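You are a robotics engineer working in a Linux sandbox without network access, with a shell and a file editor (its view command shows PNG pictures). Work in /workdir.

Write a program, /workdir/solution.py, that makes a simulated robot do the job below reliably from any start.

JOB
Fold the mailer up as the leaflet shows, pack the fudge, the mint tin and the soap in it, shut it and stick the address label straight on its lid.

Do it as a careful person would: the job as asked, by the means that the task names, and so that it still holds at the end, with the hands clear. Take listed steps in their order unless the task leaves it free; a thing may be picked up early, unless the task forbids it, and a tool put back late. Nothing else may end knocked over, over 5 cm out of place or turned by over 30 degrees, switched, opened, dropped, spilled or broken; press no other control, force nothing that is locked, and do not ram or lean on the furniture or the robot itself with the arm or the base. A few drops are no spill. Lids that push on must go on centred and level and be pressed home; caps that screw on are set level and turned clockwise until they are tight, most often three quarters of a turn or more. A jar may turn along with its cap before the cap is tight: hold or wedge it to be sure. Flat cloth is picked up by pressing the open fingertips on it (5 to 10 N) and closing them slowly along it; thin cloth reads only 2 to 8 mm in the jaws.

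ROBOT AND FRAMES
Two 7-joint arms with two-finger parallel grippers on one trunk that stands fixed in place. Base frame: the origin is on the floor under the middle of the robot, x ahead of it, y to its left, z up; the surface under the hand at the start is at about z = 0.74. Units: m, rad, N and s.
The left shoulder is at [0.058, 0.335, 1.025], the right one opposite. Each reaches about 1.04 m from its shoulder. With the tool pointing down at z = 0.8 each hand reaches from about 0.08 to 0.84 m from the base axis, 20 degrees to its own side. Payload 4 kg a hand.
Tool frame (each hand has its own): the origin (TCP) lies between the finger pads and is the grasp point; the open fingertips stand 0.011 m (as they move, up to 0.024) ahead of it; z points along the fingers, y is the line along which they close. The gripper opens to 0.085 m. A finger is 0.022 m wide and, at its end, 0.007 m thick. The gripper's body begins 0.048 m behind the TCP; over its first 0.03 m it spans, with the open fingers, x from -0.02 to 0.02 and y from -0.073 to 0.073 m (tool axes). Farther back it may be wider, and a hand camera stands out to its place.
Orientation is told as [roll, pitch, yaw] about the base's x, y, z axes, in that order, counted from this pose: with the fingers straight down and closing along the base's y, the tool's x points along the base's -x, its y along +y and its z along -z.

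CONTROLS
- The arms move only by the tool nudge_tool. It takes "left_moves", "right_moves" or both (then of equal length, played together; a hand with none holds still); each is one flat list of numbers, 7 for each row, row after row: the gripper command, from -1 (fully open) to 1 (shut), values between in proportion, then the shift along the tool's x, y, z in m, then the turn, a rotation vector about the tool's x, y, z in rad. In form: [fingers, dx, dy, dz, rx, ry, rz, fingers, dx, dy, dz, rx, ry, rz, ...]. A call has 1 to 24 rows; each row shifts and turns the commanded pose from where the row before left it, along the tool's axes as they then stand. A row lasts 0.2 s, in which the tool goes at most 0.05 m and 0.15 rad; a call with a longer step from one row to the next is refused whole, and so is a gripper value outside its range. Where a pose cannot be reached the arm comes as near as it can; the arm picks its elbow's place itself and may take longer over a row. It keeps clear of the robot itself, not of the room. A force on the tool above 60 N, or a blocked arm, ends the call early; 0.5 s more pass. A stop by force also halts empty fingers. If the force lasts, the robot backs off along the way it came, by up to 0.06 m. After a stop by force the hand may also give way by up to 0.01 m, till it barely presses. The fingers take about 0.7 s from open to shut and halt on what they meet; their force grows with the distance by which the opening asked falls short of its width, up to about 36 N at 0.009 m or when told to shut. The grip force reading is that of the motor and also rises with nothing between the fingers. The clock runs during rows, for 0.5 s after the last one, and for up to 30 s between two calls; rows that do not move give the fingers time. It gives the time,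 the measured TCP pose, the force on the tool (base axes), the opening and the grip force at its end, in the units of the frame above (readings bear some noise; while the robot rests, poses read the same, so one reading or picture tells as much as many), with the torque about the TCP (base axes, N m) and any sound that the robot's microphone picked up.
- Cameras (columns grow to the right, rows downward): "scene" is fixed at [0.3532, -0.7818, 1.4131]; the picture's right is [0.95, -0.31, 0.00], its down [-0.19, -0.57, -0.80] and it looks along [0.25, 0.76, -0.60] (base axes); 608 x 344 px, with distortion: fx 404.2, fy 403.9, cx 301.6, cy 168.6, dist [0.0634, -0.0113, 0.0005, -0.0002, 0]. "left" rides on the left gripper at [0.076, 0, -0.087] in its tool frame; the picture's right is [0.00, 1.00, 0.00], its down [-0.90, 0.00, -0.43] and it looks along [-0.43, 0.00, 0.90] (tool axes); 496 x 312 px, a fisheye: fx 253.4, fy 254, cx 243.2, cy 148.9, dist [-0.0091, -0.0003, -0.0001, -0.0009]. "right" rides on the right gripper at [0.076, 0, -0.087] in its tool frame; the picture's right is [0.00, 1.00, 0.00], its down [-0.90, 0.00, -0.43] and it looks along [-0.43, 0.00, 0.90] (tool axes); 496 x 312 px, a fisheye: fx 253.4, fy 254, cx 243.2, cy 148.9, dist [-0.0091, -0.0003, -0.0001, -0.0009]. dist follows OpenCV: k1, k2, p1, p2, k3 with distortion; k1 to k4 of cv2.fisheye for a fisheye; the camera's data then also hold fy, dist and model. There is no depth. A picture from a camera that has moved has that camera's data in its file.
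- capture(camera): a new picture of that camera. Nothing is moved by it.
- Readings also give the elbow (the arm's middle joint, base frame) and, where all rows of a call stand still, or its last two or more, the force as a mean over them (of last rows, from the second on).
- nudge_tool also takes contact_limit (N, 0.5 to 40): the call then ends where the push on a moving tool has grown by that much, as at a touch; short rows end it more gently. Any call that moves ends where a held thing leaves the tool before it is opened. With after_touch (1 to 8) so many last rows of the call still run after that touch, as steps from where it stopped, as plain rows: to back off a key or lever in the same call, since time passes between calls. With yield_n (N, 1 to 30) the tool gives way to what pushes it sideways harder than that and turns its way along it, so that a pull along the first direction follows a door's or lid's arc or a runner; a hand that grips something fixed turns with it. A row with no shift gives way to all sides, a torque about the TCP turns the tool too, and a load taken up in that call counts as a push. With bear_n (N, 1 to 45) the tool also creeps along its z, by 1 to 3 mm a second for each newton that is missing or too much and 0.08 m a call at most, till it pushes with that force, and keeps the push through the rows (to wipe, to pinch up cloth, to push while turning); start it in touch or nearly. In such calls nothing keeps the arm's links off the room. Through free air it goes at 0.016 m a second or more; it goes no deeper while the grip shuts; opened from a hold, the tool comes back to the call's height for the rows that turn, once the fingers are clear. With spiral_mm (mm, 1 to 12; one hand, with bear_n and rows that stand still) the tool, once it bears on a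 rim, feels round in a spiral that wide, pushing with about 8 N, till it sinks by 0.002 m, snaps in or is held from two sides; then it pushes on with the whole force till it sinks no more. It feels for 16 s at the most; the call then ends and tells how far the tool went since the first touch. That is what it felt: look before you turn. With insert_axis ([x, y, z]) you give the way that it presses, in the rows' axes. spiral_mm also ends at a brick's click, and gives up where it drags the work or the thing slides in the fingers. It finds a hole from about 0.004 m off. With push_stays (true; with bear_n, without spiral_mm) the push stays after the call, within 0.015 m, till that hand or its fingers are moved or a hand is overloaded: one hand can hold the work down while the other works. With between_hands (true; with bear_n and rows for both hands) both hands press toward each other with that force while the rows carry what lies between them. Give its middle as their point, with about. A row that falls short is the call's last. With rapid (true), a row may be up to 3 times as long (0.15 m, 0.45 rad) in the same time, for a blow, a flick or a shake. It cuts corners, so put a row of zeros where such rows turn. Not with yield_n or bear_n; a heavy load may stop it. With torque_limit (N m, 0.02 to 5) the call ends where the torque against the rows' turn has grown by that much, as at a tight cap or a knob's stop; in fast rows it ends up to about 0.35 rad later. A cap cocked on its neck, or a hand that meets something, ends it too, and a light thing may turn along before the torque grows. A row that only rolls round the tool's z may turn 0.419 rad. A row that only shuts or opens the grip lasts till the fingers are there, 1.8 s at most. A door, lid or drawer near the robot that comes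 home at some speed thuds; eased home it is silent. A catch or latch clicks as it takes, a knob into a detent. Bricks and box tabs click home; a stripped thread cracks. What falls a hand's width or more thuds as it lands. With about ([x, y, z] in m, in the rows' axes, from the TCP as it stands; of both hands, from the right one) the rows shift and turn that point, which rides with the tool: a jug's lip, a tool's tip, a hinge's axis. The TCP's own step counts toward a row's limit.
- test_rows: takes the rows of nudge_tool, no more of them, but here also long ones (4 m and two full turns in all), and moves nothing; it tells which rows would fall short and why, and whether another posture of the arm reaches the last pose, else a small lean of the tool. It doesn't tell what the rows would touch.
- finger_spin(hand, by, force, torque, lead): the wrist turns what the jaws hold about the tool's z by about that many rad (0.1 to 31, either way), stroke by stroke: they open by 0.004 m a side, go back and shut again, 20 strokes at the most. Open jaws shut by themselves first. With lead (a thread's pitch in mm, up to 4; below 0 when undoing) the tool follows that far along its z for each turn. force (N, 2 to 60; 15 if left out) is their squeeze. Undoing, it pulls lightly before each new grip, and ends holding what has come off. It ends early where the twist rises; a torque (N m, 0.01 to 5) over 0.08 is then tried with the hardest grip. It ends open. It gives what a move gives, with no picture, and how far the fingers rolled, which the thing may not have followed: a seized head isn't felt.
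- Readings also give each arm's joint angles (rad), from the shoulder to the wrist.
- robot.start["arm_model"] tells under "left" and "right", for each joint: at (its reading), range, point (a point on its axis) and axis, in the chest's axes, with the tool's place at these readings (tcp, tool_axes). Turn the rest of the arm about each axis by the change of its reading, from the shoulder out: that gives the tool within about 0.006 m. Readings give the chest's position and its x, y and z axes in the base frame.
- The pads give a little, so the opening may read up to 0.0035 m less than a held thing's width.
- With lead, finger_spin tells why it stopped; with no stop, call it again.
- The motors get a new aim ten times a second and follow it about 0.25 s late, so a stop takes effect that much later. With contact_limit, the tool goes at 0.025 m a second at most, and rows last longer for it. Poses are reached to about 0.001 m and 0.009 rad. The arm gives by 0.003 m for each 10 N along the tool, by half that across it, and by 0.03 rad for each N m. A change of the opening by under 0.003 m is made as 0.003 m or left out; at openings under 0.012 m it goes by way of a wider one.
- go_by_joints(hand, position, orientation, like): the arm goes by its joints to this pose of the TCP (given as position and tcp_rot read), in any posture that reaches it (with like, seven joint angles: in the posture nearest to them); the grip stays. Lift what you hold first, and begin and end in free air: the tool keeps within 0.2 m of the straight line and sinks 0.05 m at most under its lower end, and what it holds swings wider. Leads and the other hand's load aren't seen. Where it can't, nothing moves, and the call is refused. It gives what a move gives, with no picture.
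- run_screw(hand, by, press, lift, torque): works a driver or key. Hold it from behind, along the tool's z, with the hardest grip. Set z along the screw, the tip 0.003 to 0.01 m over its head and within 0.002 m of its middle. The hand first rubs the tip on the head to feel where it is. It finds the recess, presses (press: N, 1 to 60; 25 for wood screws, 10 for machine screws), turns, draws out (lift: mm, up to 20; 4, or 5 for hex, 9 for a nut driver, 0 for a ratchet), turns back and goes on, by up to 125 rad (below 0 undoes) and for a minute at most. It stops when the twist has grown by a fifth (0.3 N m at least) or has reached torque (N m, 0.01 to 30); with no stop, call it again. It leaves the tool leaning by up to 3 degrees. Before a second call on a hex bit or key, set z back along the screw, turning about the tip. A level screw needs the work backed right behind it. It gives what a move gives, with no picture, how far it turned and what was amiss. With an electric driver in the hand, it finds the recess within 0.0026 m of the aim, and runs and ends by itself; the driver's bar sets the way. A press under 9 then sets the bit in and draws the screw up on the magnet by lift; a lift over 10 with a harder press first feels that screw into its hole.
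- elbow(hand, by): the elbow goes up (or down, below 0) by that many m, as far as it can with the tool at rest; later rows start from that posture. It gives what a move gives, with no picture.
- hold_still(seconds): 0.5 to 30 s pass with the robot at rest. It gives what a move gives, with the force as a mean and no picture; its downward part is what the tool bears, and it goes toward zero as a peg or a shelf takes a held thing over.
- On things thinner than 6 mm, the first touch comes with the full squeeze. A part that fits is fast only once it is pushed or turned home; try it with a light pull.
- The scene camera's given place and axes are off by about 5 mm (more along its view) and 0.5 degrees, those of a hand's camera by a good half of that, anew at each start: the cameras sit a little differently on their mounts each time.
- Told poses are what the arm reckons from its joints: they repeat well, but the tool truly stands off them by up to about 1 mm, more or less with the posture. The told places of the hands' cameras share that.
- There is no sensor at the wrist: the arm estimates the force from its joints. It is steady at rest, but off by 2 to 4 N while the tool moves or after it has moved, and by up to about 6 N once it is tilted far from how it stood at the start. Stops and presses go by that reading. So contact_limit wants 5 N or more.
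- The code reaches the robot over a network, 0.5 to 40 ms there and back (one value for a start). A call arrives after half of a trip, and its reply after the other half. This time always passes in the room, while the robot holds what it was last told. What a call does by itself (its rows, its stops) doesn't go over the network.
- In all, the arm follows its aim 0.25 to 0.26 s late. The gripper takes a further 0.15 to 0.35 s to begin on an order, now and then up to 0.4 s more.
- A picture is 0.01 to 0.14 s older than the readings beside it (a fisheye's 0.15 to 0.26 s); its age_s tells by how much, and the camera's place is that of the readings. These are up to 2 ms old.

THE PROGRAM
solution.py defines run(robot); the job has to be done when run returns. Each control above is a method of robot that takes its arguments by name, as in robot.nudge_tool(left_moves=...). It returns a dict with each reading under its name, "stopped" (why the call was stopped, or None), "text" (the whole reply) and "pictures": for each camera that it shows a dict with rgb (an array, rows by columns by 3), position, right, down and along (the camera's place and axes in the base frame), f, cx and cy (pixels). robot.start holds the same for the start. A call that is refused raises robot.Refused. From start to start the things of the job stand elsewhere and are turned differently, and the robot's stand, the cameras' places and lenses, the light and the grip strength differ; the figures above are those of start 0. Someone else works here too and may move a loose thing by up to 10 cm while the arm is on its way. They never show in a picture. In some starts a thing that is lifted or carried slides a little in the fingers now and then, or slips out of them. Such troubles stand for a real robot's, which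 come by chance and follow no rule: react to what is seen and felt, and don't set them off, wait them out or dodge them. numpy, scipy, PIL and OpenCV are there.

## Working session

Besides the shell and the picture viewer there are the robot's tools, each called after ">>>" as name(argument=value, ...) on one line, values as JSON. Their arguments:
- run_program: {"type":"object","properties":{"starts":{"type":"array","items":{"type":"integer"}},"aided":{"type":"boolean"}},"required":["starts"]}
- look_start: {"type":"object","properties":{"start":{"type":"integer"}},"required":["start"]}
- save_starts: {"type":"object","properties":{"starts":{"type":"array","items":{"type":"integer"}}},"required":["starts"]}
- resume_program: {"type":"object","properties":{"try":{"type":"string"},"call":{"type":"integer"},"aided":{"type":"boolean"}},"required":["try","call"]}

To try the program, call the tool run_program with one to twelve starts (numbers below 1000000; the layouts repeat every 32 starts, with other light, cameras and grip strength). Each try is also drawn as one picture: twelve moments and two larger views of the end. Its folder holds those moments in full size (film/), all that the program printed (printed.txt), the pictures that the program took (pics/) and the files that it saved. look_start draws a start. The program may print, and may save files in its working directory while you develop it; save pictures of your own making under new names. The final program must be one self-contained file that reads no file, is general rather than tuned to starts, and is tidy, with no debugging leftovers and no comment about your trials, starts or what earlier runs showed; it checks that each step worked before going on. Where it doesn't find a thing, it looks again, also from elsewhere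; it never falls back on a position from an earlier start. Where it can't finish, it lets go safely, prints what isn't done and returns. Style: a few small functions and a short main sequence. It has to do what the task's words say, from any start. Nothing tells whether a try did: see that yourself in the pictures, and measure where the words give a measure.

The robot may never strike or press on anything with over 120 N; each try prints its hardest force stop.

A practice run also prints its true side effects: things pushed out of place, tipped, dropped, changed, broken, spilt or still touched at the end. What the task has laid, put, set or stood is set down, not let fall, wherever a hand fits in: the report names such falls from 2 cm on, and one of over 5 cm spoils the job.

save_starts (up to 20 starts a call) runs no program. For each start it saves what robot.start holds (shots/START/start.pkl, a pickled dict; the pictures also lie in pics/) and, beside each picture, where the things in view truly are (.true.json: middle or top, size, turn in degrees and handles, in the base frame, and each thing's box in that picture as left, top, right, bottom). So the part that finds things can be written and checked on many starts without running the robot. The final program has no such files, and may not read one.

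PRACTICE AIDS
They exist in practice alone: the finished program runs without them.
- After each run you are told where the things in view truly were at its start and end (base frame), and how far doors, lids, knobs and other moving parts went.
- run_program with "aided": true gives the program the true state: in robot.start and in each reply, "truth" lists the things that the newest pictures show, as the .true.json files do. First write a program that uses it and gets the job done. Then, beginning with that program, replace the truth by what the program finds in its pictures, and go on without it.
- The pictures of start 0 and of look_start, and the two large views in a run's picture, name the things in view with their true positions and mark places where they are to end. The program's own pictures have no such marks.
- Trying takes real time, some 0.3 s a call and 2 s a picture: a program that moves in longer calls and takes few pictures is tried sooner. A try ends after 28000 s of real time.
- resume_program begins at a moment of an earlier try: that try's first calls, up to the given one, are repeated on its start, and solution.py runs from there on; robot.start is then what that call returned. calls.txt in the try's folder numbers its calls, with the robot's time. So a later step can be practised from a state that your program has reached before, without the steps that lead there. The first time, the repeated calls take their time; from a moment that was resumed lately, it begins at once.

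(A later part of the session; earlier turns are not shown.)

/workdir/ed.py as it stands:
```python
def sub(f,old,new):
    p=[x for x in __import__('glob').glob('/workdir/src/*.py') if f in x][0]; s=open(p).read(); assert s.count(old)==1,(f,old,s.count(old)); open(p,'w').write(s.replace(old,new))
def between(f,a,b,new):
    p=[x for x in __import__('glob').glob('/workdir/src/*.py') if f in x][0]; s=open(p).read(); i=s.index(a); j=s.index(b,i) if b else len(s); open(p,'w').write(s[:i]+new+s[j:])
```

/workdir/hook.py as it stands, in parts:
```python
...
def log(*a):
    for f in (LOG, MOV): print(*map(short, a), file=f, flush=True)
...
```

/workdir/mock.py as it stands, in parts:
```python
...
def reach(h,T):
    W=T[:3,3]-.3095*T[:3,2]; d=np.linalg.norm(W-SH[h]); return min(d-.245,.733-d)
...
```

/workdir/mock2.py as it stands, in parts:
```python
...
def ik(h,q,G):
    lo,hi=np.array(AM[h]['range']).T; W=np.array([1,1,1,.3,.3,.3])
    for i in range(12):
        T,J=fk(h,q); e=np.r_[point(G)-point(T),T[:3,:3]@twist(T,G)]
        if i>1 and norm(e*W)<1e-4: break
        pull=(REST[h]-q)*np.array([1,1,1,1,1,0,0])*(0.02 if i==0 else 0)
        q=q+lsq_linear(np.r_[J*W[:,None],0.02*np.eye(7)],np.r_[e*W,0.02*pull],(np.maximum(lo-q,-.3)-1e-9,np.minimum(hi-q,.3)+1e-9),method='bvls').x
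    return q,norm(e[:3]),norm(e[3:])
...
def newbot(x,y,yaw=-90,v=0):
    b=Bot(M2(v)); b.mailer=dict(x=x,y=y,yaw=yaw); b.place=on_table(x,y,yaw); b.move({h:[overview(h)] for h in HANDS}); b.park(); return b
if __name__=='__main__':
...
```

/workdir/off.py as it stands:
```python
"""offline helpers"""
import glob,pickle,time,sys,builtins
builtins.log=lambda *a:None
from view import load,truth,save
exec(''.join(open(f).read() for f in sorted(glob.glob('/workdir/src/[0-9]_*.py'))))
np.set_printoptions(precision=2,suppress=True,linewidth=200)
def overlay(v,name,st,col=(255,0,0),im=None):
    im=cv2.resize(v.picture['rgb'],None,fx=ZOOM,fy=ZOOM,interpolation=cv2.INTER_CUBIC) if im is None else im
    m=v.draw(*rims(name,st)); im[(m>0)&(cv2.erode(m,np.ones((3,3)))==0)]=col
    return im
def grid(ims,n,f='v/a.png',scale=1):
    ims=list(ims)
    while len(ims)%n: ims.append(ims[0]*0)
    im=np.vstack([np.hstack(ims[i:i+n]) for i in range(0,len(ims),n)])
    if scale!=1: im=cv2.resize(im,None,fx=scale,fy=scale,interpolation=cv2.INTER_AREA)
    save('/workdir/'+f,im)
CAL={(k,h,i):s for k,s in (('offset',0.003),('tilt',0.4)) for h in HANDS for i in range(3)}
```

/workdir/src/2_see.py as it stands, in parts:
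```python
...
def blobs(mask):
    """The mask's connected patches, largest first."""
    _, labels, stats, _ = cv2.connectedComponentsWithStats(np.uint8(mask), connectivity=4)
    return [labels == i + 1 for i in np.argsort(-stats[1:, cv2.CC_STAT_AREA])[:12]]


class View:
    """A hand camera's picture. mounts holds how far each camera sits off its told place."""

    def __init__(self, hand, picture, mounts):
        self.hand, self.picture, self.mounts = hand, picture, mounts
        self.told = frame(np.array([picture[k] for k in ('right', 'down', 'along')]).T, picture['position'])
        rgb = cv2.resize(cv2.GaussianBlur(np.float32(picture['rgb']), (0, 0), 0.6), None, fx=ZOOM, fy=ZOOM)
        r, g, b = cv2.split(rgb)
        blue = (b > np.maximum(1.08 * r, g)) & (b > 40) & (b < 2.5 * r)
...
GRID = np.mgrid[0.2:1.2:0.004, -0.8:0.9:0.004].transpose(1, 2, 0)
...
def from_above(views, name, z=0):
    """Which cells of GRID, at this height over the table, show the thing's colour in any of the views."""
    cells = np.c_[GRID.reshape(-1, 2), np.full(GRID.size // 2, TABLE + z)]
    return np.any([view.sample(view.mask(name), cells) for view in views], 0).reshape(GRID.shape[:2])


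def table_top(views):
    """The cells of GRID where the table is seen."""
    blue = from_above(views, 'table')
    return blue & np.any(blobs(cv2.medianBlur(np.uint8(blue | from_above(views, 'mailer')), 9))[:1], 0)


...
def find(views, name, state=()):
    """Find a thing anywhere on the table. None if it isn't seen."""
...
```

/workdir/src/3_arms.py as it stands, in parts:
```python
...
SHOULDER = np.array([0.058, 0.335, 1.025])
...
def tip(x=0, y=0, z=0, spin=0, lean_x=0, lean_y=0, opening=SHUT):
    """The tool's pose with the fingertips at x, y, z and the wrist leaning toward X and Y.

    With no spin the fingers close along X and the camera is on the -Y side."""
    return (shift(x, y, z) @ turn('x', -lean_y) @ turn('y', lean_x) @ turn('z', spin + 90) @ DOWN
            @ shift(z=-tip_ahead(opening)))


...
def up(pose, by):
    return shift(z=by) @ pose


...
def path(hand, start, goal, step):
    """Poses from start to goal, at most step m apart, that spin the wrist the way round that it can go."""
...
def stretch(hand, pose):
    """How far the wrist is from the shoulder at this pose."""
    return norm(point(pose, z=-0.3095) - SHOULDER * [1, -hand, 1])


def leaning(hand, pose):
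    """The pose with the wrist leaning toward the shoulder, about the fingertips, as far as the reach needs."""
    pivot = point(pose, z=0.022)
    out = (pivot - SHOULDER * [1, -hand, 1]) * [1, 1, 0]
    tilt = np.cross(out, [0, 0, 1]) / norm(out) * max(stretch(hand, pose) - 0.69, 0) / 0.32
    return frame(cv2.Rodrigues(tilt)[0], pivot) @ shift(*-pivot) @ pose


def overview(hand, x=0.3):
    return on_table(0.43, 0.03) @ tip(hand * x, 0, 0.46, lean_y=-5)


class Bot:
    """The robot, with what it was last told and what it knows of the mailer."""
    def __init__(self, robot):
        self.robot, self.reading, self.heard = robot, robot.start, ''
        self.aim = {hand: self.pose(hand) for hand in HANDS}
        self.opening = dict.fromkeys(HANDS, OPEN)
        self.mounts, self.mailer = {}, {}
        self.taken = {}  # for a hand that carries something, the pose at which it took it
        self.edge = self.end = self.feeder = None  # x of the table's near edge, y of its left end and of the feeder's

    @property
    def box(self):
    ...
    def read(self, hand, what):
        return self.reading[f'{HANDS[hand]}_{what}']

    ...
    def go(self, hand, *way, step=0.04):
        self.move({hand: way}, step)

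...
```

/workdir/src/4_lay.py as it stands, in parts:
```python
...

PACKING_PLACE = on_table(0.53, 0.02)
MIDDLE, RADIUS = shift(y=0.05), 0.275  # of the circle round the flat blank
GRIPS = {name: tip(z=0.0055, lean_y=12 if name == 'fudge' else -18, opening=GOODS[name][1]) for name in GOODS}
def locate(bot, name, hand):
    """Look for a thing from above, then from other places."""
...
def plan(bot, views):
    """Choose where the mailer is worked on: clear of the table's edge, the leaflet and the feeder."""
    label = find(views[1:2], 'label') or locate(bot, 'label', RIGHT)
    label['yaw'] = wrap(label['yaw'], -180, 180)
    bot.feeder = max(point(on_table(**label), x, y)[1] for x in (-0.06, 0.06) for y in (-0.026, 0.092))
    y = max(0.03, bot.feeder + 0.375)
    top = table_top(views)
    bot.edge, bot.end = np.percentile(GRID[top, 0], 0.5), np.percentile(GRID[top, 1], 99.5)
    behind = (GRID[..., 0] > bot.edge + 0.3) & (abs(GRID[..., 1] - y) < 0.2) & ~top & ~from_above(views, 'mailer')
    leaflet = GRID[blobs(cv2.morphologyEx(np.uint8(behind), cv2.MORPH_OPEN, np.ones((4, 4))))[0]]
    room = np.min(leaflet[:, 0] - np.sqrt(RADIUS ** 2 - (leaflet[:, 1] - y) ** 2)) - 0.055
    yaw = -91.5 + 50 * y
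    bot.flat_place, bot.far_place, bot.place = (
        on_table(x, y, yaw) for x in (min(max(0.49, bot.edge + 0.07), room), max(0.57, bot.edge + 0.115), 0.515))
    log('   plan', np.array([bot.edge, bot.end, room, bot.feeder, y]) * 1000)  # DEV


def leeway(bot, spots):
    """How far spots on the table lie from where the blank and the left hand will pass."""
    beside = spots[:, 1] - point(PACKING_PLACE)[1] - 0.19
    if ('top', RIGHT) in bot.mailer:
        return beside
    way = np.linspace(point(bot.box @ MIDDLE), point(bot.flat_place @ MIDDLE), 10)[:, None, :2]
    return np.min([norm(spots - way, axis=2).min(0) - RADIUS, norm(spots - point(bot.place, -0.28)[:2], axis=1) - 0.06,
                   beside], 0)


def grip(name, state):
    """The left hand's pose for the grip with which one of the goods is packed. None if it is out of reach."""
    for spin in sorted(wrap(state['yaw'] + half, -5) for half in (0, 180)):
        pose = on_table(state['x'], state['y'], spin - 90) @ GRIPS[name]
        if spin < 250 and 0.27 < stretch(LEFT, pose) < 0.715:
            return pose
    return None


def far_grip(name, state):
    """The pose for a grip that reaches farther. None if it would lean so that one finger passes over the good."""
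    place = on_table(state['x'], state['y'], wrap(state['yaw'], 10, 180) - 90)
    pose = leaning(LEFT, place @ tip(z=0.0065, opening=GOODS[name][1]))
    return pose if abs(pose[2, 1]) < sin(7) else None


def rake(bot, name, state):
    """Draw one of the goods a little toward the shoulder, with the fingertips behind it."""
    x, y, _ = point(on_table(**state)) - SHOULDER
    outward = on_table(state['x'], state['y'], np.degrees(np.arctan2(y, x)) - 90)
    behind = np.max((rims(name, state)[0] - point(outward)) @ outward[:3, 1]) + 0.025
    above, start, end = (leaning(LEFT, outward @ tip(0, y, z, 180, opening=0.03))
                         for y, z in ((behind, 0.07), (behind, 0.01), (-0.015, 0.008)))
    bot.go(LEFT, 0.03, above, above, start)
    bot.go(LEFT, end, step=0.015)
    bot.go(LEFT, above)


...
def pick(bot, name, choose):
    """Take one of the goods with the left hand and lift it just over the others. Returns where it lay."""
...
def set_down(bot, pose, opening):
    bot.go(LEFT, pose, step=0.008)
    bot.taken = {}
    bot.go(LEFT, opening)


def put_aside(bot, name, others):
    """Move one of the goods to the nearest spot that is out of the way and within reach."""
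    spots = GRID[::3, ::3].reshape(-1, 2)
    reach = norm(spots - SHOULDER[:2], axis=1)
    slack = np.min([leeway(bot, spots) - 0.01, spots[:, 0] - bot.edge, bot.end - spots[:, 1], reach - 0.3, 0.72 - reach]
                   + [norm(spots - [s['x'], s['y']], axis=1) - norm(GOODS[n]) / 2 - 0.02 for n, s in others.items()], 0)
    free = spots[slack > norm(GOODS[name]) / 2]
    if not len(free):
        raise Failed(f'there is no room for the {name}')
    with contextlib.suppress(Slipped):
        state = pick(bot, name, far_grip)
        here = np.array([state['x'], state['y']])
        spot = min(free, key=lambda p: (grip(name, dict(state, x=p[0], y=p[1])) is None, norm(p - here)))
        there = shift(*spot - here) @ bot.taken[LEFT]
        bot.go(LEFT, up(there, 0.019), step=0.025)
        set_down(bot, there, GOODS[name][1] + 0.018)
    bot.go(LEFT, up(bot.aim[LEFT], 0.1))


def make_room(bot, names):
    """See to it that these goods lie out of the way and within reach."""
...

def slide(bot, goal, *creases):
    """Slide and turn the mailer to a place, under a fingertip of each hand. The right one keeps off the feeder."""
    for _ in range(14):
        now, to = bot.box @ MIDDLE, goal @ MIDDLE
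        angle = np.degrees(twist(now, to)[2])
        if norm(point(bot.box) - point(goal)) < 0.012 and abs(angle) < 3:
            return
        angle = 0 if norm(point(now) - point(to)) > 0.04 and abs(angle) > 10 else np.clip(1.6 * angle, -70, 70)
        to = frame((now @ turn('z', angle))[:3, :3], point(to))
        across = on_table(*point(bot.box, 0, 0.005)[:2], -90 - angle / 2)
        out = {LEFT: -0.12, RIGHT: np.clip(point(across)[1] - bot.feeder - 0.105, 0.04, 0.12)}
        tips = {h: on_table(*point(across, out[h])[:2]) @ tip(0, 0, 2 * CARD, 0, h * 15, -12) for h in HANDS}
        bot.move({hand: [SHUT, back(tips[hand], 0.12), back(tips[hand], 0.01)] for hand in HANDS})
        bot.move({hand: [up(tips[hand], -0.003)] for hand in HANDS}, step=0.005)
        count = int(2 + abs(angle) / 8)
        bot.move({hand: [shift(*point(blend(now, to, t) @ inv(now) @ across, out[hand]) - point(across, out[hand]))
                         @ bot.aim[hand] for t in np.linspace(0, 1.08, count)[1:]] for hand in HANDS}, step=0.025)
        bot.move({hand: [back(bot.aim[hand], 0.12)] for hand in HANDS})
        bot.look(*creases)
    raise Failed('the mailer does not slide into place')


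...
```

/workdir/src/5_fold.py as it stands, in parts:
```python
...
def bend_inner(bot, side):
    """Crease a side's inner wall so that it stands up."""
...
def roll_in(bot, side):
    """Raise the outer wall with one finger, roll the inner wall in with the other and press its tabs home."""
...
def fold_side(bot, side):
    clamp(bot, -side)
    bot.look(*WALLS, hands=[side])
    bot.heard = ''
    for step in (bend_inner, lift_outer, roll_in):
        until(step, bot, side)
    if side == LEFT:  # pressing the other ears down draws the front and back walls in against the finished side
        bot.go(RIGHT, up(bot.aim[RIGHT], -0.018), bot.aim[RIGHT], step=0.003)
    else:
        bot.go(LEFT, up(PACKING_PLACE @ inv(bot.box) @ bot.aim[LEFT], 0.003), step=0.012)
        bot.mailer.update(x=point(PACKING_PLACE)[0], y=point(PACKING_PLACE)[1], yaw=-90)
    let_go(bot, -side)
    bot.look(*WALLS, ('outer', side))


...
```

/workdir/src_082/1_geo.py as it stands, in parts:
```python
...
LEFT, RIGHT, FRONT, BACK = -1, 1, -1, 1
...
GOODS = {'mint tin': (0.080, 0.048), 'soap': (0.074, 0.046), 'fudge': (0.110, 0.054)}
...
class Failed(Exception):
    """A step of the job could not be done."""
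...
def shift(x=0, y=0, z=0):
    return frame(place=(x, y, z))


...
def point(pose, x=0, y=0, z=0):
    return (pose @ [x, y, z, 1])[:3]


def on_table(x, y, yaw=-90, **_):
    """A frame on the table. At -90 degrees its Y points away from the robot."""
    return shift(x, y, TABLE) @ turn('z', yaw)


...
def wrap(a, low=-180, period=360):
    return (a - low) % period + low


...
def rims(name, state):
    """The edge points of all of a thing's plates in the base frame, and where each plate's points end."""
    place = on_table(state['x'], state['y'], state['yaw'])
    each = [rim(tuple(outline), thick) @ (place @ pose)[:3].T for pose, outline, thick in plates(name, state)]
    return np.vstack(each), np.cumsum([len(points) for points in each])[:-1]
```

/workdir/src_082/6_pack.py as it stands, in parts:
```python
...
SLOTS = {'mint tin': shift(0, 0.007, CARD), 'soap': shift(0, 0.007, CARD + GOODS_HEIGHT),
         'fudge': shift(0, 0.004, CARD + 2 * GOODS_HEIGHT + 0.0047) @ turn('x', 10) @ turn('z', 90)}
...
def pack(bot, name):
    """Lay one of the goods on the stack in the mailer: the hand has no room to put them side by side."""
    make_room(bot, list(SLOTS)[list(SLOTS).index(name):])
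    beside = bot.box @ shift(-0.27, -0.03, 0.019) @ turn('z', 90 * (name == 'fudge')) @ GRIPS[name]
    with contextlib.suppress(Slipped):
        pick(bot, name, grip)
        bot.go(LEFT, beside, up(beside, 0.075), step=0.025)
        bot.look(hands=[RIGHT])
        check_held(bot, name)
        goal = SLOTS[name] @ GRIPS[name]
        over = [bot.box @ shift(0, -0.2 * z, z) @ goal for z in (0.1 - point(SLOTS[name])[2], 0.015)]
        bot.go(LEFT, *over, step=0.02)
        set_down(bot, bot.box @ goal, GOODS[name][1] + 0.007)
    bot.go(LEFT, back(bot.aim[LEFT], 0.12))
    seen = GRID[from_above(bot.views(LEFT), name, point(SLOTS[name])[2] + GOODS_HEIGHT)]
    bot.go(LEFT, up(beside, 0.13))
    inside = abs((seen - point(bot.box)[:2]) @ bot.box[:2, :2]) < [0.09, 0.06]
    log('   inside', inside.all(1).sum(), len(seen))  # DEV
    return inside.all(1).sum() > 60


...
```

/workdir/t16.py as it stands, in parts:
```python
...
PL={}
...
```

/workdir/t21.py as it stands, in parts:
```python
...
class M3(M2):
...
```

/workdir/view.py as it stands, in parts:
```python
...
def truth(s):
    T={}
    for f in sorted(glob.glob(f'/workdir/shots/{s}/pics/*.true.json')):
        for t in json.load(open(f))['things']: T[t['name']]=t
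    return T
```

```bash
cd /workdir && awk '$1+0>279' runs/084_start319/moves.txt | grep "Lt=" | sed 's/ J[-0-9.,]*//g; s/ [LR][fb]e=[-0-9.]*//g' | cut -c1-150; python3 - <<'E'
import glob,re
for f in sorted(glob.glob('/workdir/runs/0[78][894]*/moves.txt')):
    s=open(f).read()
    if '== label_mailer' not in s: continue
    o=[]
    for m in ('== roll_in(-1,)','== bend_inner(1,)','== roll_in(1,)','== fold_tray','== label_mailer'):
        t=s[:s.index(m)]; o.append(re.findall(r'Lt=([\d.]+)',t)[-1])
    print(f.split('/')[3][9:],re.findall(r'plan \[(.*)\]',s)[0].split()[-1],'Lt',*o,'Rt',re.findall(r'Rt=([\d.]+)',s)[-1], 'T',re.findall(r' T=([\d.]+)',s)[-1],'Lid',re.findall(r'Lid=([\d.]+)',s)[-1])
E
```

```text
313 roll_in:860<<genexpr>:886 t584 r:e1,-1,1 F4,2,-2 w85 g0 Li=93.3 Lo=89.9 Lt=87.2 Ro=18.6 F=91.0
318 roll_in:865<<genexpr>:886 t593 r:e-0,-0,0 F1,0,0 w36 g0 | (0.527, 0.19, -81.0, 0) Rt=7.4 Ri=126.5 Lt=87.1 Ro=88.4
323 roll_in:870<<genexpr>:886 t603 r:e-3,6,1 F-2,8,-2 w20 g4 | (0.528, 0.185, -81.0, 0) Li=93.4 Ri=123.8 Lt=87.0 Rt=54.4
325 roll_in:874<<genexpr>:886 t606 r:e-2,8,12 F-3,4,13 w14 g5 Ro=90.3 Ri=115.6 Lt=86.9 Rt=64.2
330 roll_in:874<<genexpr>:886 t609 r:e-2,9,24 F-10,-0,32 w13 g2 Ro=90.4 Ri=90.5 Lt=86.8 Rt=89.9
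334 roll_in:875<<genexpr>:886 t615 Li=93.8 Ri=86.3 Lt=86.7
336 roll_in:877<<genexpr>:886 t618 r:e0,0,-0 F1,-2,-1 w40 g0 | (0.527, 0.188, -82.0, 0) Li=93.9 Lo=89.7 Ro=89.6 Ri=86.8 Rt=92.6 Lt=86.5
342 let_go:697<fold_side:902 t627 l:e0,0,-0 F1,-1,0 w40 g0 Lt=85
113 136.2 Lt 88.7 88.7 87.3 86 86 Rt 91 T 88 Lid 91
114 76.1 Lt 91.9 91.9 90.6 89 89 Rt 91 T 88 Lid 92
116 94. Lt 92.4 92.4 91.1 90 90 Rt 91 T 88 Lid 92
117 47. Lt 92.5 92.5 91.0 90 90 Rt 90 T 88 Lid 91
119 99.6 Lt 16 93 91.7 90 90 Rt 91 T 88 Lid 91
121 154.8 Lt 88.7 88.7 87.5 86 86 Rt 91 T 88 Lid 92
122 30. Lt 90.0 90.0 88.6 87 87 Rt 91 T 88 Lid 92
123 140.7 Lt 92.5 92.5 90.9 90 90 Rt 91 T 88 Lid 91
124 38.2 Lt 92.2 92.2 90.9 90 90 Rt 91 T 88 Lid 90
125 192.5 Lt 91.2 91.2 90.1 89 89 Rt 91 T 88 Lid 90
126 30.2 Lt 92.6 92.6 91.3 90 90 Rt 91 T 88 Lid 90
127 193.1 Lt 92.2 92.2 90.8 89 89 Rt 91 T 88 Lid 90
128 30. Lt 92.4 92.4 91.4 90 90 Rt 91 T 88 Lid 91
129 141.9 Lt 92.5 92.5 91.3 90 90 Rt 91 T 88 Lid 90
132 123.6 Lt 91.3 91.3 90.6 89 89 Rt 91 T 88 Lid 90
133 134. Lt 91.7 91.7 90.6 90 90 Rt 90 T 88 Lid 92
137 87.8 Lt 92.5 92.5 91.4 90 90 Rt 91 T 88 Lid 90
139 161.5 Lt 92.5 92.5 91.3 90 90 Rt 91 T 88 Lid 90
140 51.5 Lt 92.5 92.5 91.2 90 90 Rt 91 T 88 Lid 89
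150 82.8 Lt 92.9 92.9 91.5 90 90 Rt 91 T 88 Lid 91
312 146.6 Lt 92.3 92.3 91.2 90 90 Rt 90 T 88 Lid 91
313 155.6 Lt 88.0 88.0 86.9 86 86 Rt 91 T 88 Lid 91
314 30. Lt 92.7 92.7 91.8 91 91 Rt 91 T 88 Lid 90
315 141.2 Lt 92.5 92.5 91.1 90 90 Rt 91 T 88 Lid 91
316 39.5 Lt 92.4 92.4 91.1 90 90 Rt 90 T 88 Lid 91
317 191.6 Lt 92.5 92.5 91.5 90 90 Rt 91 T 88 Lid 91
318 30.5 Lt 92.5 92.5 91.3 90 90 Rt 91 T 88 Lid 90
319 190.8 Lt 87.8 87.8 86.5 85 85 Rt 91 T 88 Lid 91
323 53.9 Lt 92.3 92.3 90.8 90 90 Rt 91 T 88 Lid 91
328 119.5 Lt 90.3 90.3 89.0 88 88 Rt 91 T 88 Lid 91
333 30. Lt 91.9 91.9 91.0 90 90 Rt 91 T 88 Lid 89
342 82.2 Lt 91.6 91.6 90.2 89 89 Rt 91 T 88 Lid 91
```

```bash
cd /workdir && cat > t22.py <<'E'
"""planning of room for the goods under crossed extremes (no IK)"""
from t21 import *
from t16 import PL
def goods(a):
    s,j=a; rng=np.random.default_rng(s+100*j); T=truth(s)
    W={n:dict(x=T[n]['centre'][0],y=T[n]['centre'][1],yaw=rng.uniform(0,180),agreement=1) for n in GOODS}
    r=M3(); r.F=np.eye(4); r.gap={}; b=Bot(r); b.go=lambda *a,**k:None; m=T['mailer']; b.mailer=dict(x=m['centre'][0],y=m['centre'][1],yaw=m['yaw']); b.views=lambda *h:[]; ev=[]
    b.edge,b.end,room,_,y=PL[s]; y=(y,.15,.18,.21)[j]
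    b.flat_place=on_table(min(max(0.49, b.edge + 0.07), room),y,-91.5+50*y); b.place=on_table(.515,y,-91.5+50*y)
    off.find=lambda v,n:dict(W[n]); off.track=lambda v,n,s:dict(W[n])
    def pick2(b,n,c): b.n=n; return pick(b,n,c)
    def set2(b,pose,o):
        d=point(pose)-point(b.taken[LEFT]); W[b.n]['x']+=d[0]; W[b.n]['y']+=d[1]; set_down(b,pose,o); ev.append(b.n[0])
    def rake2(b,n,st):
        p=np.array([st['x'],st['y']]); d=(p-SHOULDER[:2]); p-=d/norm(d)*.05; W[n].update(x=p[0],y=p[1]); ev.append('R'+n[0])
    off.pick,off.set_down,off.rake=pick2,set2,rake2
    try: make_room(b,GOODS)
    except Failed as e: return f'{s} y={y} {PL[s]} {ev} {e}'
if __name__=='__main__':
    P=np.array([PL[s] for s in sorted(PL)]); print(len(P),'min',P.min(0),'max',P.max(0)); print(np.sort(P[:,1])); print(np.corrcoef(P.T)[1])
    for o in multiprocessing.Pool(2).imap(goods,[(s,j) for j in range(4) for s in PL]):
        if o: print(o)
E
time python3 t22.py
```

```text
32 min [ 0.31  0.58  0.45 -0.38  0.03] max [ 0.46  0.79  0.75 -0.18  0.19]
[0.58 0.59 0.59 0.64 0.64 0.64 0.64 0.64 0.64 0.64 0.64 0.64 0.64 0.68 0.68 0.68 0.69 0.69 0.69 0.69 0.73 0.73 0.74 0.74 0.74 0.74 0.74 0.74 0.74 0.74 0.78 0.79]
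[-0.05  1.   -0.06  0.85  0.84]
19 y=0.15 [ 0.46  0.59  0.64 -0.35  0.03] ['m'] there is no room for the fudge
22 y=0.15 [ 0.41  0.58  0.75 -0.29  0.08] ['f', 'm', 'Rs'] there is no room for the soap
0 y=0.18 [ 0.41  0.64  0.56 -0.36  0.03] ['m'] there is no room for the fudge
19 y=0.18 [ 0.46  0.59  0.64 -0.35  0.03] ['m'] there is no room for the fudge
22 y=0.18 [ 0.41  0.58  0.75 -0.29  0.08] ['f'] there is no room for the mint tin
12 y=0.18 [ 0.41  0.69  0.59 -0.32  0.05] ['s', 'm'] there is no room for the fudge
13 y=0.18 [ 0.36  0.59  0.56 -0.38  0.03] ['s', 'm'] there is no room for the fudge
14 y=0.18 [ 0.41  0.64  0.59 -0.37  0.03] ['f', 'm'] there is no room for the soap
15 y=0.18 [ 0.41  0.64  0.58 -0.37  0.03] ['s', 'm'] there is no room for the fudge
20 y=0.18 [ 0.41  0.68  0.72 -0.28  0.09] ['s', 'f', 'm', 'm', 'm', 'm', 'm', 'm', 'm', 'm'] the goods are in the way
26 y=0.18 [ 0.36  0.64  0.56 -0.35  0.03] ['m'] there is no room for the fudge
28 y=0.18 [ 0.41  0.64  0.57 -0.34  0.04] ['s', 'm'] there is no room for the fudge
30 y=0.18 [ 0.41  0.64  0.58 -0.34  0.03] ['m', 's'] there is no room for the fudge
29 y=0.21 [ 0.36  0.74  0.57 -0.18  0.19] ['s', 'm'] there is no room for the fudge
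6 y=0.21 [ 0.41  0.64  0.62 -0.37  0.03] ['f', 's'] there is no room for the mint tin
0 y=0.21 [ 0.41  0.64  0.56 -0.36  0.03] ['m'] there is no room for the fudge
19 y=0.21 [ 0.46  0.59  0.64 -0.35  0.03] ['m'] there is no room for the fudge
22 y=0.21 [ 0.41  0.58  0.75 -0.29  0.08] [] there is no room for the fudge
4 y=0.21 [ 0.41  0.69  0.55 -0.25  0.12] ['f', 's'] there is no room for the mint tin
5 y=0.21 [ 0.41  0.73  0.56 -0.24  0.13] ['f', 's'] there is no room for the mint tin
9 y=0.21 [ 0.41  0.69  0.55 -0.29  0.09] ['m', 's'] there is no room for the fudge
12 y=0.21 [ 0.41  0.69  0.59 -0.32  0.05] ['s', 'm'] there is no room for the fudge
13 y=0.21 [ 0.36  0.59  0.56 -0.38  0.03] ['s', 'm'] there is no room for the fudge
14 y=0.21 [ 0.41  0.64  0.59 -0.37  0.03] ['f'] there is no room for the mint tin
10 y=0.21 [ 0.46  0.74  0.67 -0.27  0.11] ['m', 's', 'Rf'] there is no room for the fudge
15 y=0.21 [ 0.41  0.64  0.58 -0.37  0.03] ['s', 'm', 'Rf'] there is no room for the fudge
16 y=0.21 [ 0.36  0.64  0.55 -0.31  0.07] ['f', 's'] there is no room for the mint tin
20 y=0.21 [ 0.41  0.68  0.72 -0.28  0.09] ['s'] there is no room for the fudge
26 y=0.21 [ 0.36  0.64  0.56 -0.35  0.03] ['m'] there is no room for the fudge
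28 y=0.21 [ 0.41  0.64  0.57 -0.34  0.04] ['s', 'm', 'm', 'm', 'm', 'm', 'm', 'm', 'm', 'm'] the goods are in the way
30 y=0.21 [ 0.41  0.64  0.58 -0.34  0.03] ['m', 's'] there is no room for the fudge
real	0m3.170s
user	0m4.600s
sys	0m0.709s
```

```bash
cd /workdir && python3 - <<'E'
from t16 import *
P=np.array([PL[s] for s in sorted(PL)])
print(np.unique(P[:,0].round(2),return_counts=True)); print('room-edge',np.sort(P[:,2]-P[:,0])); print('end-y',np.sort(P[:,1]-P[:,4]))
E
(python3 mock2.py 0.565 0.03 -90 0 "[fold_ears(b,s) for s in HANDS]" "b.mailer.update({('wall',1):70,('wall',-1):77})" "[pull_upright(b,s) for s in HANDS]" "[fold_side(b,s) for s in HANDS]" | cut -c1-110; echo ---; python3 mock2.py 0.58 0.02 -90 0 shut_mailer | cut -c1-110) > /tmp/a.txt &
(python3 mock2.py 0.565 0.15 -84 0 "[fold_ears(b,s) for s in HANDS]" "b.mailer.update({('wall',1):70,('wall',-1):77})" "[pull_upright(b,s) for s in HANDS]" "[fold_side(b,s) for s in HANDS]" | cut -c1-110; echo ---; python3 mock2.py 0.58 0.03 -90 0 "lift_ear(b,1)" "raise_wall(b,1)" | cut -c1-110;  python3 mock2.py 0.625 0.03 -90 0 "lift_ear(b,-1)" "raise_wall(b,-1)" | cut -c1-110) > /tmp/b.txt; wait; cat /tmp/a.txt; echo ======; cat /tmp/b.txt
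```

```text
(array([0.31, 0.36, 0.41, 0.46]), array([ 4, 11, 14,  3]))
room-edge [0.14 0.14 0.14 0.15 0.15 0.16 0.16 0.17 0.17 0.17 0.18 0.18 0.18 0.19 0.19 0.2  0.2  0.2  0.2  0.2  0.21 0.21 0.21 0.21 0.21 0.21 0.21 0.22 0.23 0.27 0.31 0.34]
end-y [0.5  0.54 0.55 0.56 0.56 0.56 0.57 0.57 0.58 0.59 0.59 0.59 0.59 0.6  0.6  0.6  0.6  0.61 0.61 0.61 0.61 0.61 0.61 0.61 0.61 0.61 0.63 0.63 0.63 0.64 0.64 0.64]
time 260
---
fold_flap+9  J2 left l[-0.8  2.1 -1.7  1.8  0.8  0.3  3.1]
time 126
======
fold_ears+14  SHORT right 1mm 0.00 J4 right r[ 0.1  1.5 -1.   0.   0.1  1.8  2.9]
time 262
---
raise_wall+9  SHORT left 17mm 0.05 J4 left l[-0.1  1.6 -0.6  0.  -0.1  1.9  0.1]
raise_wall+10  SHORT left 14mm 0.05 J4 left l[-0.   1.6 -0.7  0.  -0.1  1.9  0.1]
raise_wall+11  SHORT left 5mm 0.02 J4 left l[-0.   1.6 -0.7  0.  -0.1  1.9  0.1]
time 58
time 58
```

```bash
cd /workdir && rm -rf src_084 && cp -r src src_084 && python3 - <<'E'
from ed import *
sub('4_',"PACKING_PLACE = on_table(0.53, 0.02)\n","")
between('4_',"    yaw = -91.5 + 50 * y\n","    log('   plan'","""    flat = min(np.clip(bot.edge + 0.07, 0.49, 0.555), room)
    bot.flat_place, bot.far_place, bot.place = (
        on_table(x, y, -91.5 + 50 * y) for x in (flat, max(0.57, bot.edge + 0.115), max(0.515, bot.edge + 0.05)))
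    bot.packing_place = on_table(max(0.53, bot.edge + 0.06), 0.02)
""")
sub('4_',"""    leaflet = GRID[blobs(cv2.morphologyEx(np.uint8(behind), cv2.MORPH_OPEN, np.ones((4, 4))))[0]]
    room = np.min(leaflet[:, 0] - np.sqrt(RADIUS ** 2 - (leaflet[:, 1] - y) ** 2)) - 0.055
""","""    leaflet = GRID[largest(cv2.morphologyEx(np.uint8(behind), cv2.MORPH_OPEN, np.ones((4, 4))))]
    room = np.min(leaflet[:, 0] - np.sqrt(RADIUS ** 2 - (leaflet[:, 1] - y) ** 2), initial=1) - 0.055
""")
sub('2_',"""class View:""","""def largest(mask):
    return (blobs(mask) or [mask > 0])[0]


class View:""")
sub('2_',"""    return blue & np.any(blobs(cv2.medianBlur(np.uint8(blue | from_above(views, 'mailer')), 9))[:1], 0)
""","""    return blue & largest(cv2.medianBlur(np.uint8(blue | from_above(views, 'mailer')), 9))
""")
sub('4_',"point(PACKING_PLACE)[1] - 0.19","point(bot.packing_place)[1] - 0.19")
sub('5_',"""        bot.go(LEFT, up(PACKING_PLACE @ inv(bot.box) @ bot.aim[LEFT], 0.003), step=0.012)
        bot.mailer.update(x=point(PACKING_PLACE)[0], y=point(PACKING_PLACE)[1], yaw=-90)
""","""        bot.go(LEFT, up(bot.packing_place @ inv(bot.box) @ bot.aim[LEFT], 0.003), step=0.012)
        bot.mailer.update(x=point(bot.packing_place)[0], y=point(bot.packing_place)[1], yaw=-90)
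""")
sub('3_',"""        self.edge = self.end = self.feeder = None  # x of the table's near edge, y of its left end and of the feeder's
""","""        self.edge = self.end = self.feeder = None  # x of the table's near edge, y of its left end and of the feeder's
        self.flat_place = self.far_place = self.place = self.packing_place = None  # where the mailer is worked on
""")
between('4_',"def put_aside(","def slide(",'''def gap(spots, name, state):
    """How far spots on the table lie from one of the goods."""
    own = (spots - [state['x'], state['y']]) @ on_table(**state)[:2, :2]
    return np.max(abs(own) - np.divide(GOODS[name], 2), 1)


def free_spot(bot, name, state, others):
    """The nearest spot for one of the goods that is within reach, on the table and clear of all else."""
    def slack(spots):
        return np.min([leeway(bot, spots), spots[:, 0] - bot.edge, bot.end - spots[:, 1]]
                      + [gap(spots, *other) - 0.025 for other in others.items()], 0)

    here, spots = np.array([state['x'], state['y']]), GRID[::3, ::3].reshape(-1, 2)
    spots = spots[abs(norm(spots - SHOULDER[:2], axis=1) - 0.51) < 0.155]
    room = np.min([slack(spots + p - here) for p in rims(name, state)[0][:, :2]], 0)
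    if room.max() < 0.005:
        raise Failed(f'there is no room for the {name}')
    return min(spots[room >= min(room.max(), 0.025)],
               key=lambda p: (grip(name, dict(state, x=p[0], y=p[1])) is None, norm(p - here)))


def put_aside(bot, name, others):
    with contextlib.suppress(Slipped):
        state = pick(bot, name, far_grip)
        x, y = free_spot(bot, name, state, others)
        there = shift(x - state['x'], y - state['y']) @ bot.taken[LEFT]
        bot.go(LEFT, up(there, 0.019), step=0.025)
        set_down(bot, there, GOODS[name][1] + 0.018)
    bot.go(LEFT, up(bot.aim[LEFT], 0.1))


def make_room(bot, names, wanted=None):
    """See to it that these goods lie out of the way, and that the wanted one lies within reach."""
    for _ in range(10):
        bot.go(LEFT, overview(LEFT))
        views = bot.views(LEFT)
        goods = {name: find(views, name) or locate(bot, name, LEFT) for name in names}
        log('   goods', goods)  # DEV
        amiss = [name for name, state in goods.items()
                 if leeway(bot, rims(name, state)[0][:, :2]).min() < 0 or name == wanted and grip(name, state) is None]
        if not amiss:
            return
        name = max(amiss, key=lambda name: goods[name]['y'])
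        state = goods.pop(name)
        if far_grip(name, state) is None:
            rake(bot, name, state)
        else:
            put_aside(bot, name, goods)
    raise Failed('the goods are in the way')


''')
sub('6_',"make_room(bot, list(SLOTS)[list(SLOTS).index(name):])","make_room(bot, list(SLOTS)[list(SLOTS).index(name):], name)")
E
grep -n PACKING_PLACE src/* *.py | grep -v "^solution\|^final" | cut -c1-100
sed -i 's/b=Bot(M2(v)); /b=Bot(M2(v)); b.packing_place=on_table(.53,.02); b.feeder=-1; /' mock2.py; sed -i 's/b=Bot(r); /b=Bot(r); b.packing_place=on_table(.53,.02); /' t21.py t22.py
python3 - <<'E'
s=open('/workdir/t22.py').read()
s=s.replace("    try: make_room(b,GOODS)\n","""    try:
        make_room(b,GOODS); b.mailer={'x':.53,'y':.02,'yaw':-90,('top',RIGHT):90}
        for i,n in enumerate(SLOTS): ev.append('|'); make_room(b,list(SLOTS)[i:],n)
        if j==0 and ev[-3:]!=['|']*3 or len(ev)>8: return f'{s} y={y} ok {ev}'
""")
open('/workdir/t22.py','w').write(s)
E
time python3 t22.py
```

```text
32 min [ 0.31  0.58  0.45 -0.38  0.03] max [ 0.46  0.79  0.75 -0.18  0.19]
[0.58 0.59 0.59 0.64 0.64 0.64 0.64 0.64 0.64 0.64 0.64 0.64 0.64 0.68 0.68 0.68 0.69 0.69 0.69 0.69 0.73 0.73 0.74 0.74 0.74 0.74 0.74 0.74 0.74 0.74 0.78 0.79]
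[-0.05  1.   -0.06  0.85  0.84]
15 y=0.03 ok ['m', 'Rf', 'f', '|', '|', 's', '|']
19 y=0.15 [ 0.46  0.59  0.64 -0.35  0.03] ['m'] there is no room for the fudge
0 y=0.18 [ 0.41  0.64  0.56 -0.36  0.03] ['m'] there is no room for the fudge
19 y=0.18 [ 0.46  0.59  0.64 -0.35  0.03] ['m', 'f'] there is no room for the soap
22 y=0.18 [ 0.41  0.58  0.75 -0.29  0.08] ['f', 'm', 'Rs'] there is no room for the soap
12 y=0.18 [ 0.41  0.69  0.59 -0.32  0.05] ['s', 'm'] there is no room for the fudge
13 y=0.18 [ 0.36  0.59  0.56 -0.38  0.03] ['s'] there is no room for the mint tin
14 y=0.18 [ 0.41  0.64  0.59 -0.37  0.03] ['f', 'm'] there is no room for the soap
15 y=0.18 [ 0.41  0.64  0.58 -0.37  0.03] ['s', 'm'] there is no room for the fudge
30 y=0.18 [ 0.41  0.64  0.58 -0.34  0.03] ['m', 's'] there is no room for the fudge
6 y=0.21 [ 0.41  0.64  0.62 -0.37  0.03] ['f', 's'] there is no room for the mint tin
0 y=0.21 [ 0.41  0.64  0.56 -0.36  0.03] ['m'] there is no room for the fudge
19 y=0.21 [ 0.46  0.59  0.64 -0.35  0.03] ['m'] there is no room for the fudge
22 y=0.21 [ 0.41  0.58  0.75 -0.29  0.08] ['f'] there is no room for the mint tin
5 y=0.21 [ 0.41  0.73  0.56 -0.24  0.13] ['f', 's'] there is no room for the mint tin
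9 y=0.21 [ 0.41  0.69  0.55 -0.29  0.09] ['m', 's'] there is no room for the fudge
12 y=0.21 [ 0.41  0.69  0.59 -0.32  0.05] ['s', 'm'] there is no room for the fudge
13 y=0.21 [ 0.36  0.59  0.56 -0.38  0.03] ['s'] there is no room for the mint tin
14 y=0.21 [ 0.41  0.64  0.59 -0.37  0.03] ['f', 'm'] there is no room for the soap
10 y=0.21 [ 0.46  0.74  0.67 -0.27  0.11] ['m', 's', 'Rf'] there is no room for the fudge
15 y=0.21 [ 0.41  0.64  0.58 -0.37  0.03] ['s', 'm', 'Rf'] there is no room for the fudge
26 y=0.21 [ 0.36  0.64  0.56 -0.35  0.03] ['m'] there is no room for the fudge
28 y=0.21 [ 0.41  0.64  0.57 -0.34  0.04] ['s', 'm'] there is no room for the fudge
30 y=0.21 [ 0.41  0.64  0.58 -0.34  0.03] ['m', 's'] there is no room for the fudge
real	0m30.049s
user	0m58.861s
sys	0m0.144s
```

```bash
cd /workdir && time python3 t16.py goods 3; python3 t21.py | grep -c .
```

```text
16.0 s m | m s f SHORT left 1mm 0.00 J6 left
3.1 m | m s f SHORT left 2mm 0.01
7.2 s f m | m m s f J6 left J6 left
10.2 s f | m s f SHORT left 13mm 0.04 J6 left SHORT left 13mm 0.04 J6 left SHORT left 7mm 0.03 SHORT left 7mm 0.03 SHORT left 6mm 0.03 SHORT left 7mm 0.03
11.2 | m m s Rf Rf Rf f
15.2 m Rf f | m s s f
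22.2 m Rs Rs s | m s Rf f
26.2 s f | m s f J4 left J4 left J4 left
32
real	1m18.718s
user	2m33.147s
sys	0m0.215s
```

```bash
cd /workdir && sed 's/v=-1/v=0/' t16.py > /tmp/t16v.py && cp /tmp/t16v.py t16v.py && python3 - <<'E' | cut -c1-150
import t16v,builtins
builtins.log=lambda *a:print(*[{k:[round(float(x),2) for x in v.values()] for k,v in x.items()} if isinstance(x,dict) else x for x in a]) if 'goods' in a[0] else 0
print(t16v.goods((10,2)))
E
rm t16v.py
```

```text
   goods {'mint tin': [0.62, 0.47, 79.69, 1.0], 'soap': [0.56, 0.28, 201.91, 1.0], 'fudge': [0.82, 0.27, 1.75, 1.0]}
   goods {'mint tin': [0.62, 0.47, 79.69, 1.0], 'soap': [0.56, 0.59, 201.91, 1.0], 'fudge': [0.82, 0.27, 1.75, 1.0]}
   goods {'mint tin': [0.62, 0.47, 79.69, 1.0], 'soap': [0.56, 0.59, 201.91, 1.0], 'fudge': [0.52, 0.69, 1.75, 1.0]}
   goods {'mint tin': [0.62, 0.47, 79.69, 1.0], 'soap': [0.56, 0.59, 201.91, 1.0], 'fudge': [0.52, 0.69, 1.75, 1.0]}
   goods {'soap': [0.56, 0.59, 201.91, 1.0], 'fudge': [0.52, 0.69, 1.75, 1.0]}
   goods {'fudge': [0.52, 0.69, 1.75, 1.0]}
pick+7  SHORT left 13mm 0.04 J6 left l[-1.   1.4 -1.8  1.   1.6  2.   3.1]
pick+7  SHORT left 13mm 0.04 J6 left l[-1.   1.5 -1.7  1.   1.6  1.9  3.1]
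pick+11  SHORT left 7mm 0.03 l[-1.   1.5 -1.7  1.   1.6  1.9  3.1]
pick+12  SHORT left 7mm 0.03 l[-1.   1.6 -1.7  1.   1.6  1.9  3.1]
squeeze+4  SHORT left 6mm 0.03 l[-1.   1.6 -1.7  1.   1.6  1.9  3.1]
pick+15  SHORT left 7mm 0.03 l[-1.   1.5 -1.7  1.   1.6  1.9  3.1]
10.2 s f | m s f SHORT left 13mm 0.04 J6 left SHORT left 13mm 0.04 J6 left SHORT left 7mm 0.03 SHORT left 7mm 0.03 SHORT left 6mm 0.03 SHORT left 7mm 
```

```bash
cd /workdir && cat > t23.py <<'E'
"""which spins of the packing grips / far grip the left wrist can do"""
from mock2 import *
import multiprocessing,copy
B=newbot(.53,.02,v=-1); B.go(LEFT,overview(LEFT)); Q=B.robot.q['left']
def ok(pose):
    q=Q.copy(); worst=0
    for p in path(LEFT,overview(LEFT),up(pose,.12),.04)+path(LEFT,up(pose,.12),pose,.04):
        q,a,b=ik('left',q,p)
        if point(p)[2]<point(pose)[2]+.121: worst=max(worst,a)
    return '.' if worst<.0007 and q[6]<3.08 and q[6]>-3.08 else 'j' if worst<.0007 else 'X'
S=[*range(-15,50,10),*range(210,300,10)]
def one(a):
    x,y=a; o=f'{x} {y} az{np.degrees(np.arctan2(y-.335,x-.058)):3.0f} '
    for n in ('soap','fudge',None):
        for s in S:
            pose=on_table(x,y,s-90)@GRIPS[n] if n else leaning(LEFT,on_table(x,y,s-90)@tip(z=.0065,opening=.05))
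            o+=(' ' if s==210 else '')+(ok(pose) if .27<stretch(LEFT,pose)<.715 else '-')
        o+=' | '
    return o
if __name__=='__main__':
    print(S)
    for o in multiprocessing.Pool(2).imap(one,[(x,y) for y in (.25,.45,.58,.7) for x in (.38,.5,.6,.7)]): print(o)
E
time python3 t23.py
```

```text
[-15, -5, 5, 15, 25, 35, 45, 210, 220, 230, 240, 250, 260, 270, 280, 290]
0.38 0.25 az-15 -----.. ......... | ....... ......... | ....... ......... | 
0.5 0.25 az-11 ....... ......... | ....... ......... | ....... ......... | 
0.6 0.25 az -9 ....... ......... | ....... ......... | ....... ......... | 
0.7 0.25 az -8 ....... --....... | ---.... ......... | ....... ......... | 
0.38 0.45 az 20 ------- ......... | ....... ......... | ....... ......... | 
0.5 0.45 az 15 ....... ......... | ....... ......... | ....... ......... | 
0.6 0.45 az 12 ....... ......... | ....... ......... | ....... ......... | 
0.7 0.45 az 10 ....... ----..... | ------. ......... | X...... ......... | 
0.38 0.58 az 37 ....... ......... | ....... ......... | ....... ......... | 
0.5 0.58 az 29 ....... ......... | ....... ......... | ....... ......... | 
0.6 0.58 az 24 ....... ......... | XX..... ......... | X...... ......... | 
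0.7 0.58 az 21 X...... -------.. | ------- ......... | XXX.... ......... | 
0.38 0.7 az 49 XX..... ......... | XX..... ......... | XX..... ......... | 
0.5 0.7 az 40 XX..... ......... | XXX.... ......... | XX..... ......... | 
0.6 0.7 az 34 XX..... -------.. | XX----- ......... | XXX.... ......... | 
0.7 0.7 az 30 XXX.... --------- | ------- .......-- | XXXX... ......... | 
real	0m11.784s
user	0m22.704s
sys	0m0.088s
```

```bash
cd /workdir && python3 - <<'E'
from ed import *
sub('4_','''def grip(name, state):
    """The left hand's pose for the grip with which one of the goods is packed. None if it is out of reach."""
    for spin in sorted(wrap(state['yaw'] + half, -5) for half in (0, 180)):
''','''def bearing(state):
    """The direction from the left shoulder to a thing."""
    return np.degrees(np.arctan2(state['y'] - SHOULDER[1], state['x'] - SHOULDER[0]))


def grip(name, state):
    """The left hand's pose for the grip with which one of the goods is packed. None if it is out of reach."""
    least = np.clip(bearing(state) - 10, -5, 25)
    for spin in sorted(wrap(state['yaw'] + half, least) for half in (0, 180)):
''')
sub('4_',"if spin < 250 and","if spin < least + 255 and")
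sub('4_',"wrap(state['yaw'], 10, 180) - 90","wrap(state['yaw'], 20, 180) - 90")
sub('4_',"""    x, y, _ = point(on_table(**state)) - SHOULDER
    outward = on_table(state['x'], state['y'], np.degrees(np.arctan2(y, x)) - 90)
""","""    outward = on_table(state['x'], state['y'], bearing(state) - 90)
""")
E
time python3 t16.py goods 8
```

```text
16.0 s m | m s f SHORT left 1mm 0.00 J6 left
0.1 s f | m s f SHORT left 1mm 0.00
3.1 m | m s f SHORT left 2mm 0.01
11.1 | m m s Rf Rf Rf f
7.2 s f m | m m s f J6 left J6 left
11.2 | m m s Rf Rf Rf f
15.2 m Rf f | m s s f
22.2 m Rs Rs s | m s Rf f
26.2 s f | m s f J4 left J4 left J4 left
5.5 s m | m s f J6 left J6 left
11.5 Rf f | Rm m m s f
15.5 m Rf Rf f | m s f
18.5 s m | m s Rf f f
19.5 m f s | m s s f
2.6 m s | m s f J4 left J4 left J4 left
14.6 m Rs Rs s | m s f
22.6 m Rs Rs Rs s | m s f
31.6 f Rm m s | m s f
10.7 m s Rf Rf f | m s f
15.7 m f | m s s f J6 left J6 left
22.7 m f Rs s | m s f
24.7 s f | m s f J4 left J4 left J4 left
30.7 s f | m m s f J6 left J6 left
real	3m34.182s
user	7m0.989s
sys	0m0.643s
```

```bash
cd /workdir && ./mk2 final && awk 'length>120{print FNR": "$0}' solution.py; grep -n "log(\|mark(\|TR\b\|DEV" solution.py; cat > chk.py <<'E'
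import builtins,symtable
s=open('/workdir/solution.py').read(); top=symtable.symtable(s,'s','exec')
G={x.get_name() for x in top.get_symbols() if x.is_assigned() or x.is_imported() or x.is_namespace()}; used=set()
def walk(t):
    used.update(x.get_name() for x in t.get_symbols() if x.is_referenced() and (x.is_global() or t is top))
    for c in t.get_children(): walk(c)
walk(top); print('undefined',used-G-set(dir(builtins)),'unused',G-used)
E
python3 chk.py; rm -rf src_085; cp -r src src_085; cp solution.py final_085.py
```

```text
1208 lines
undefined set() unused {'run'}
```

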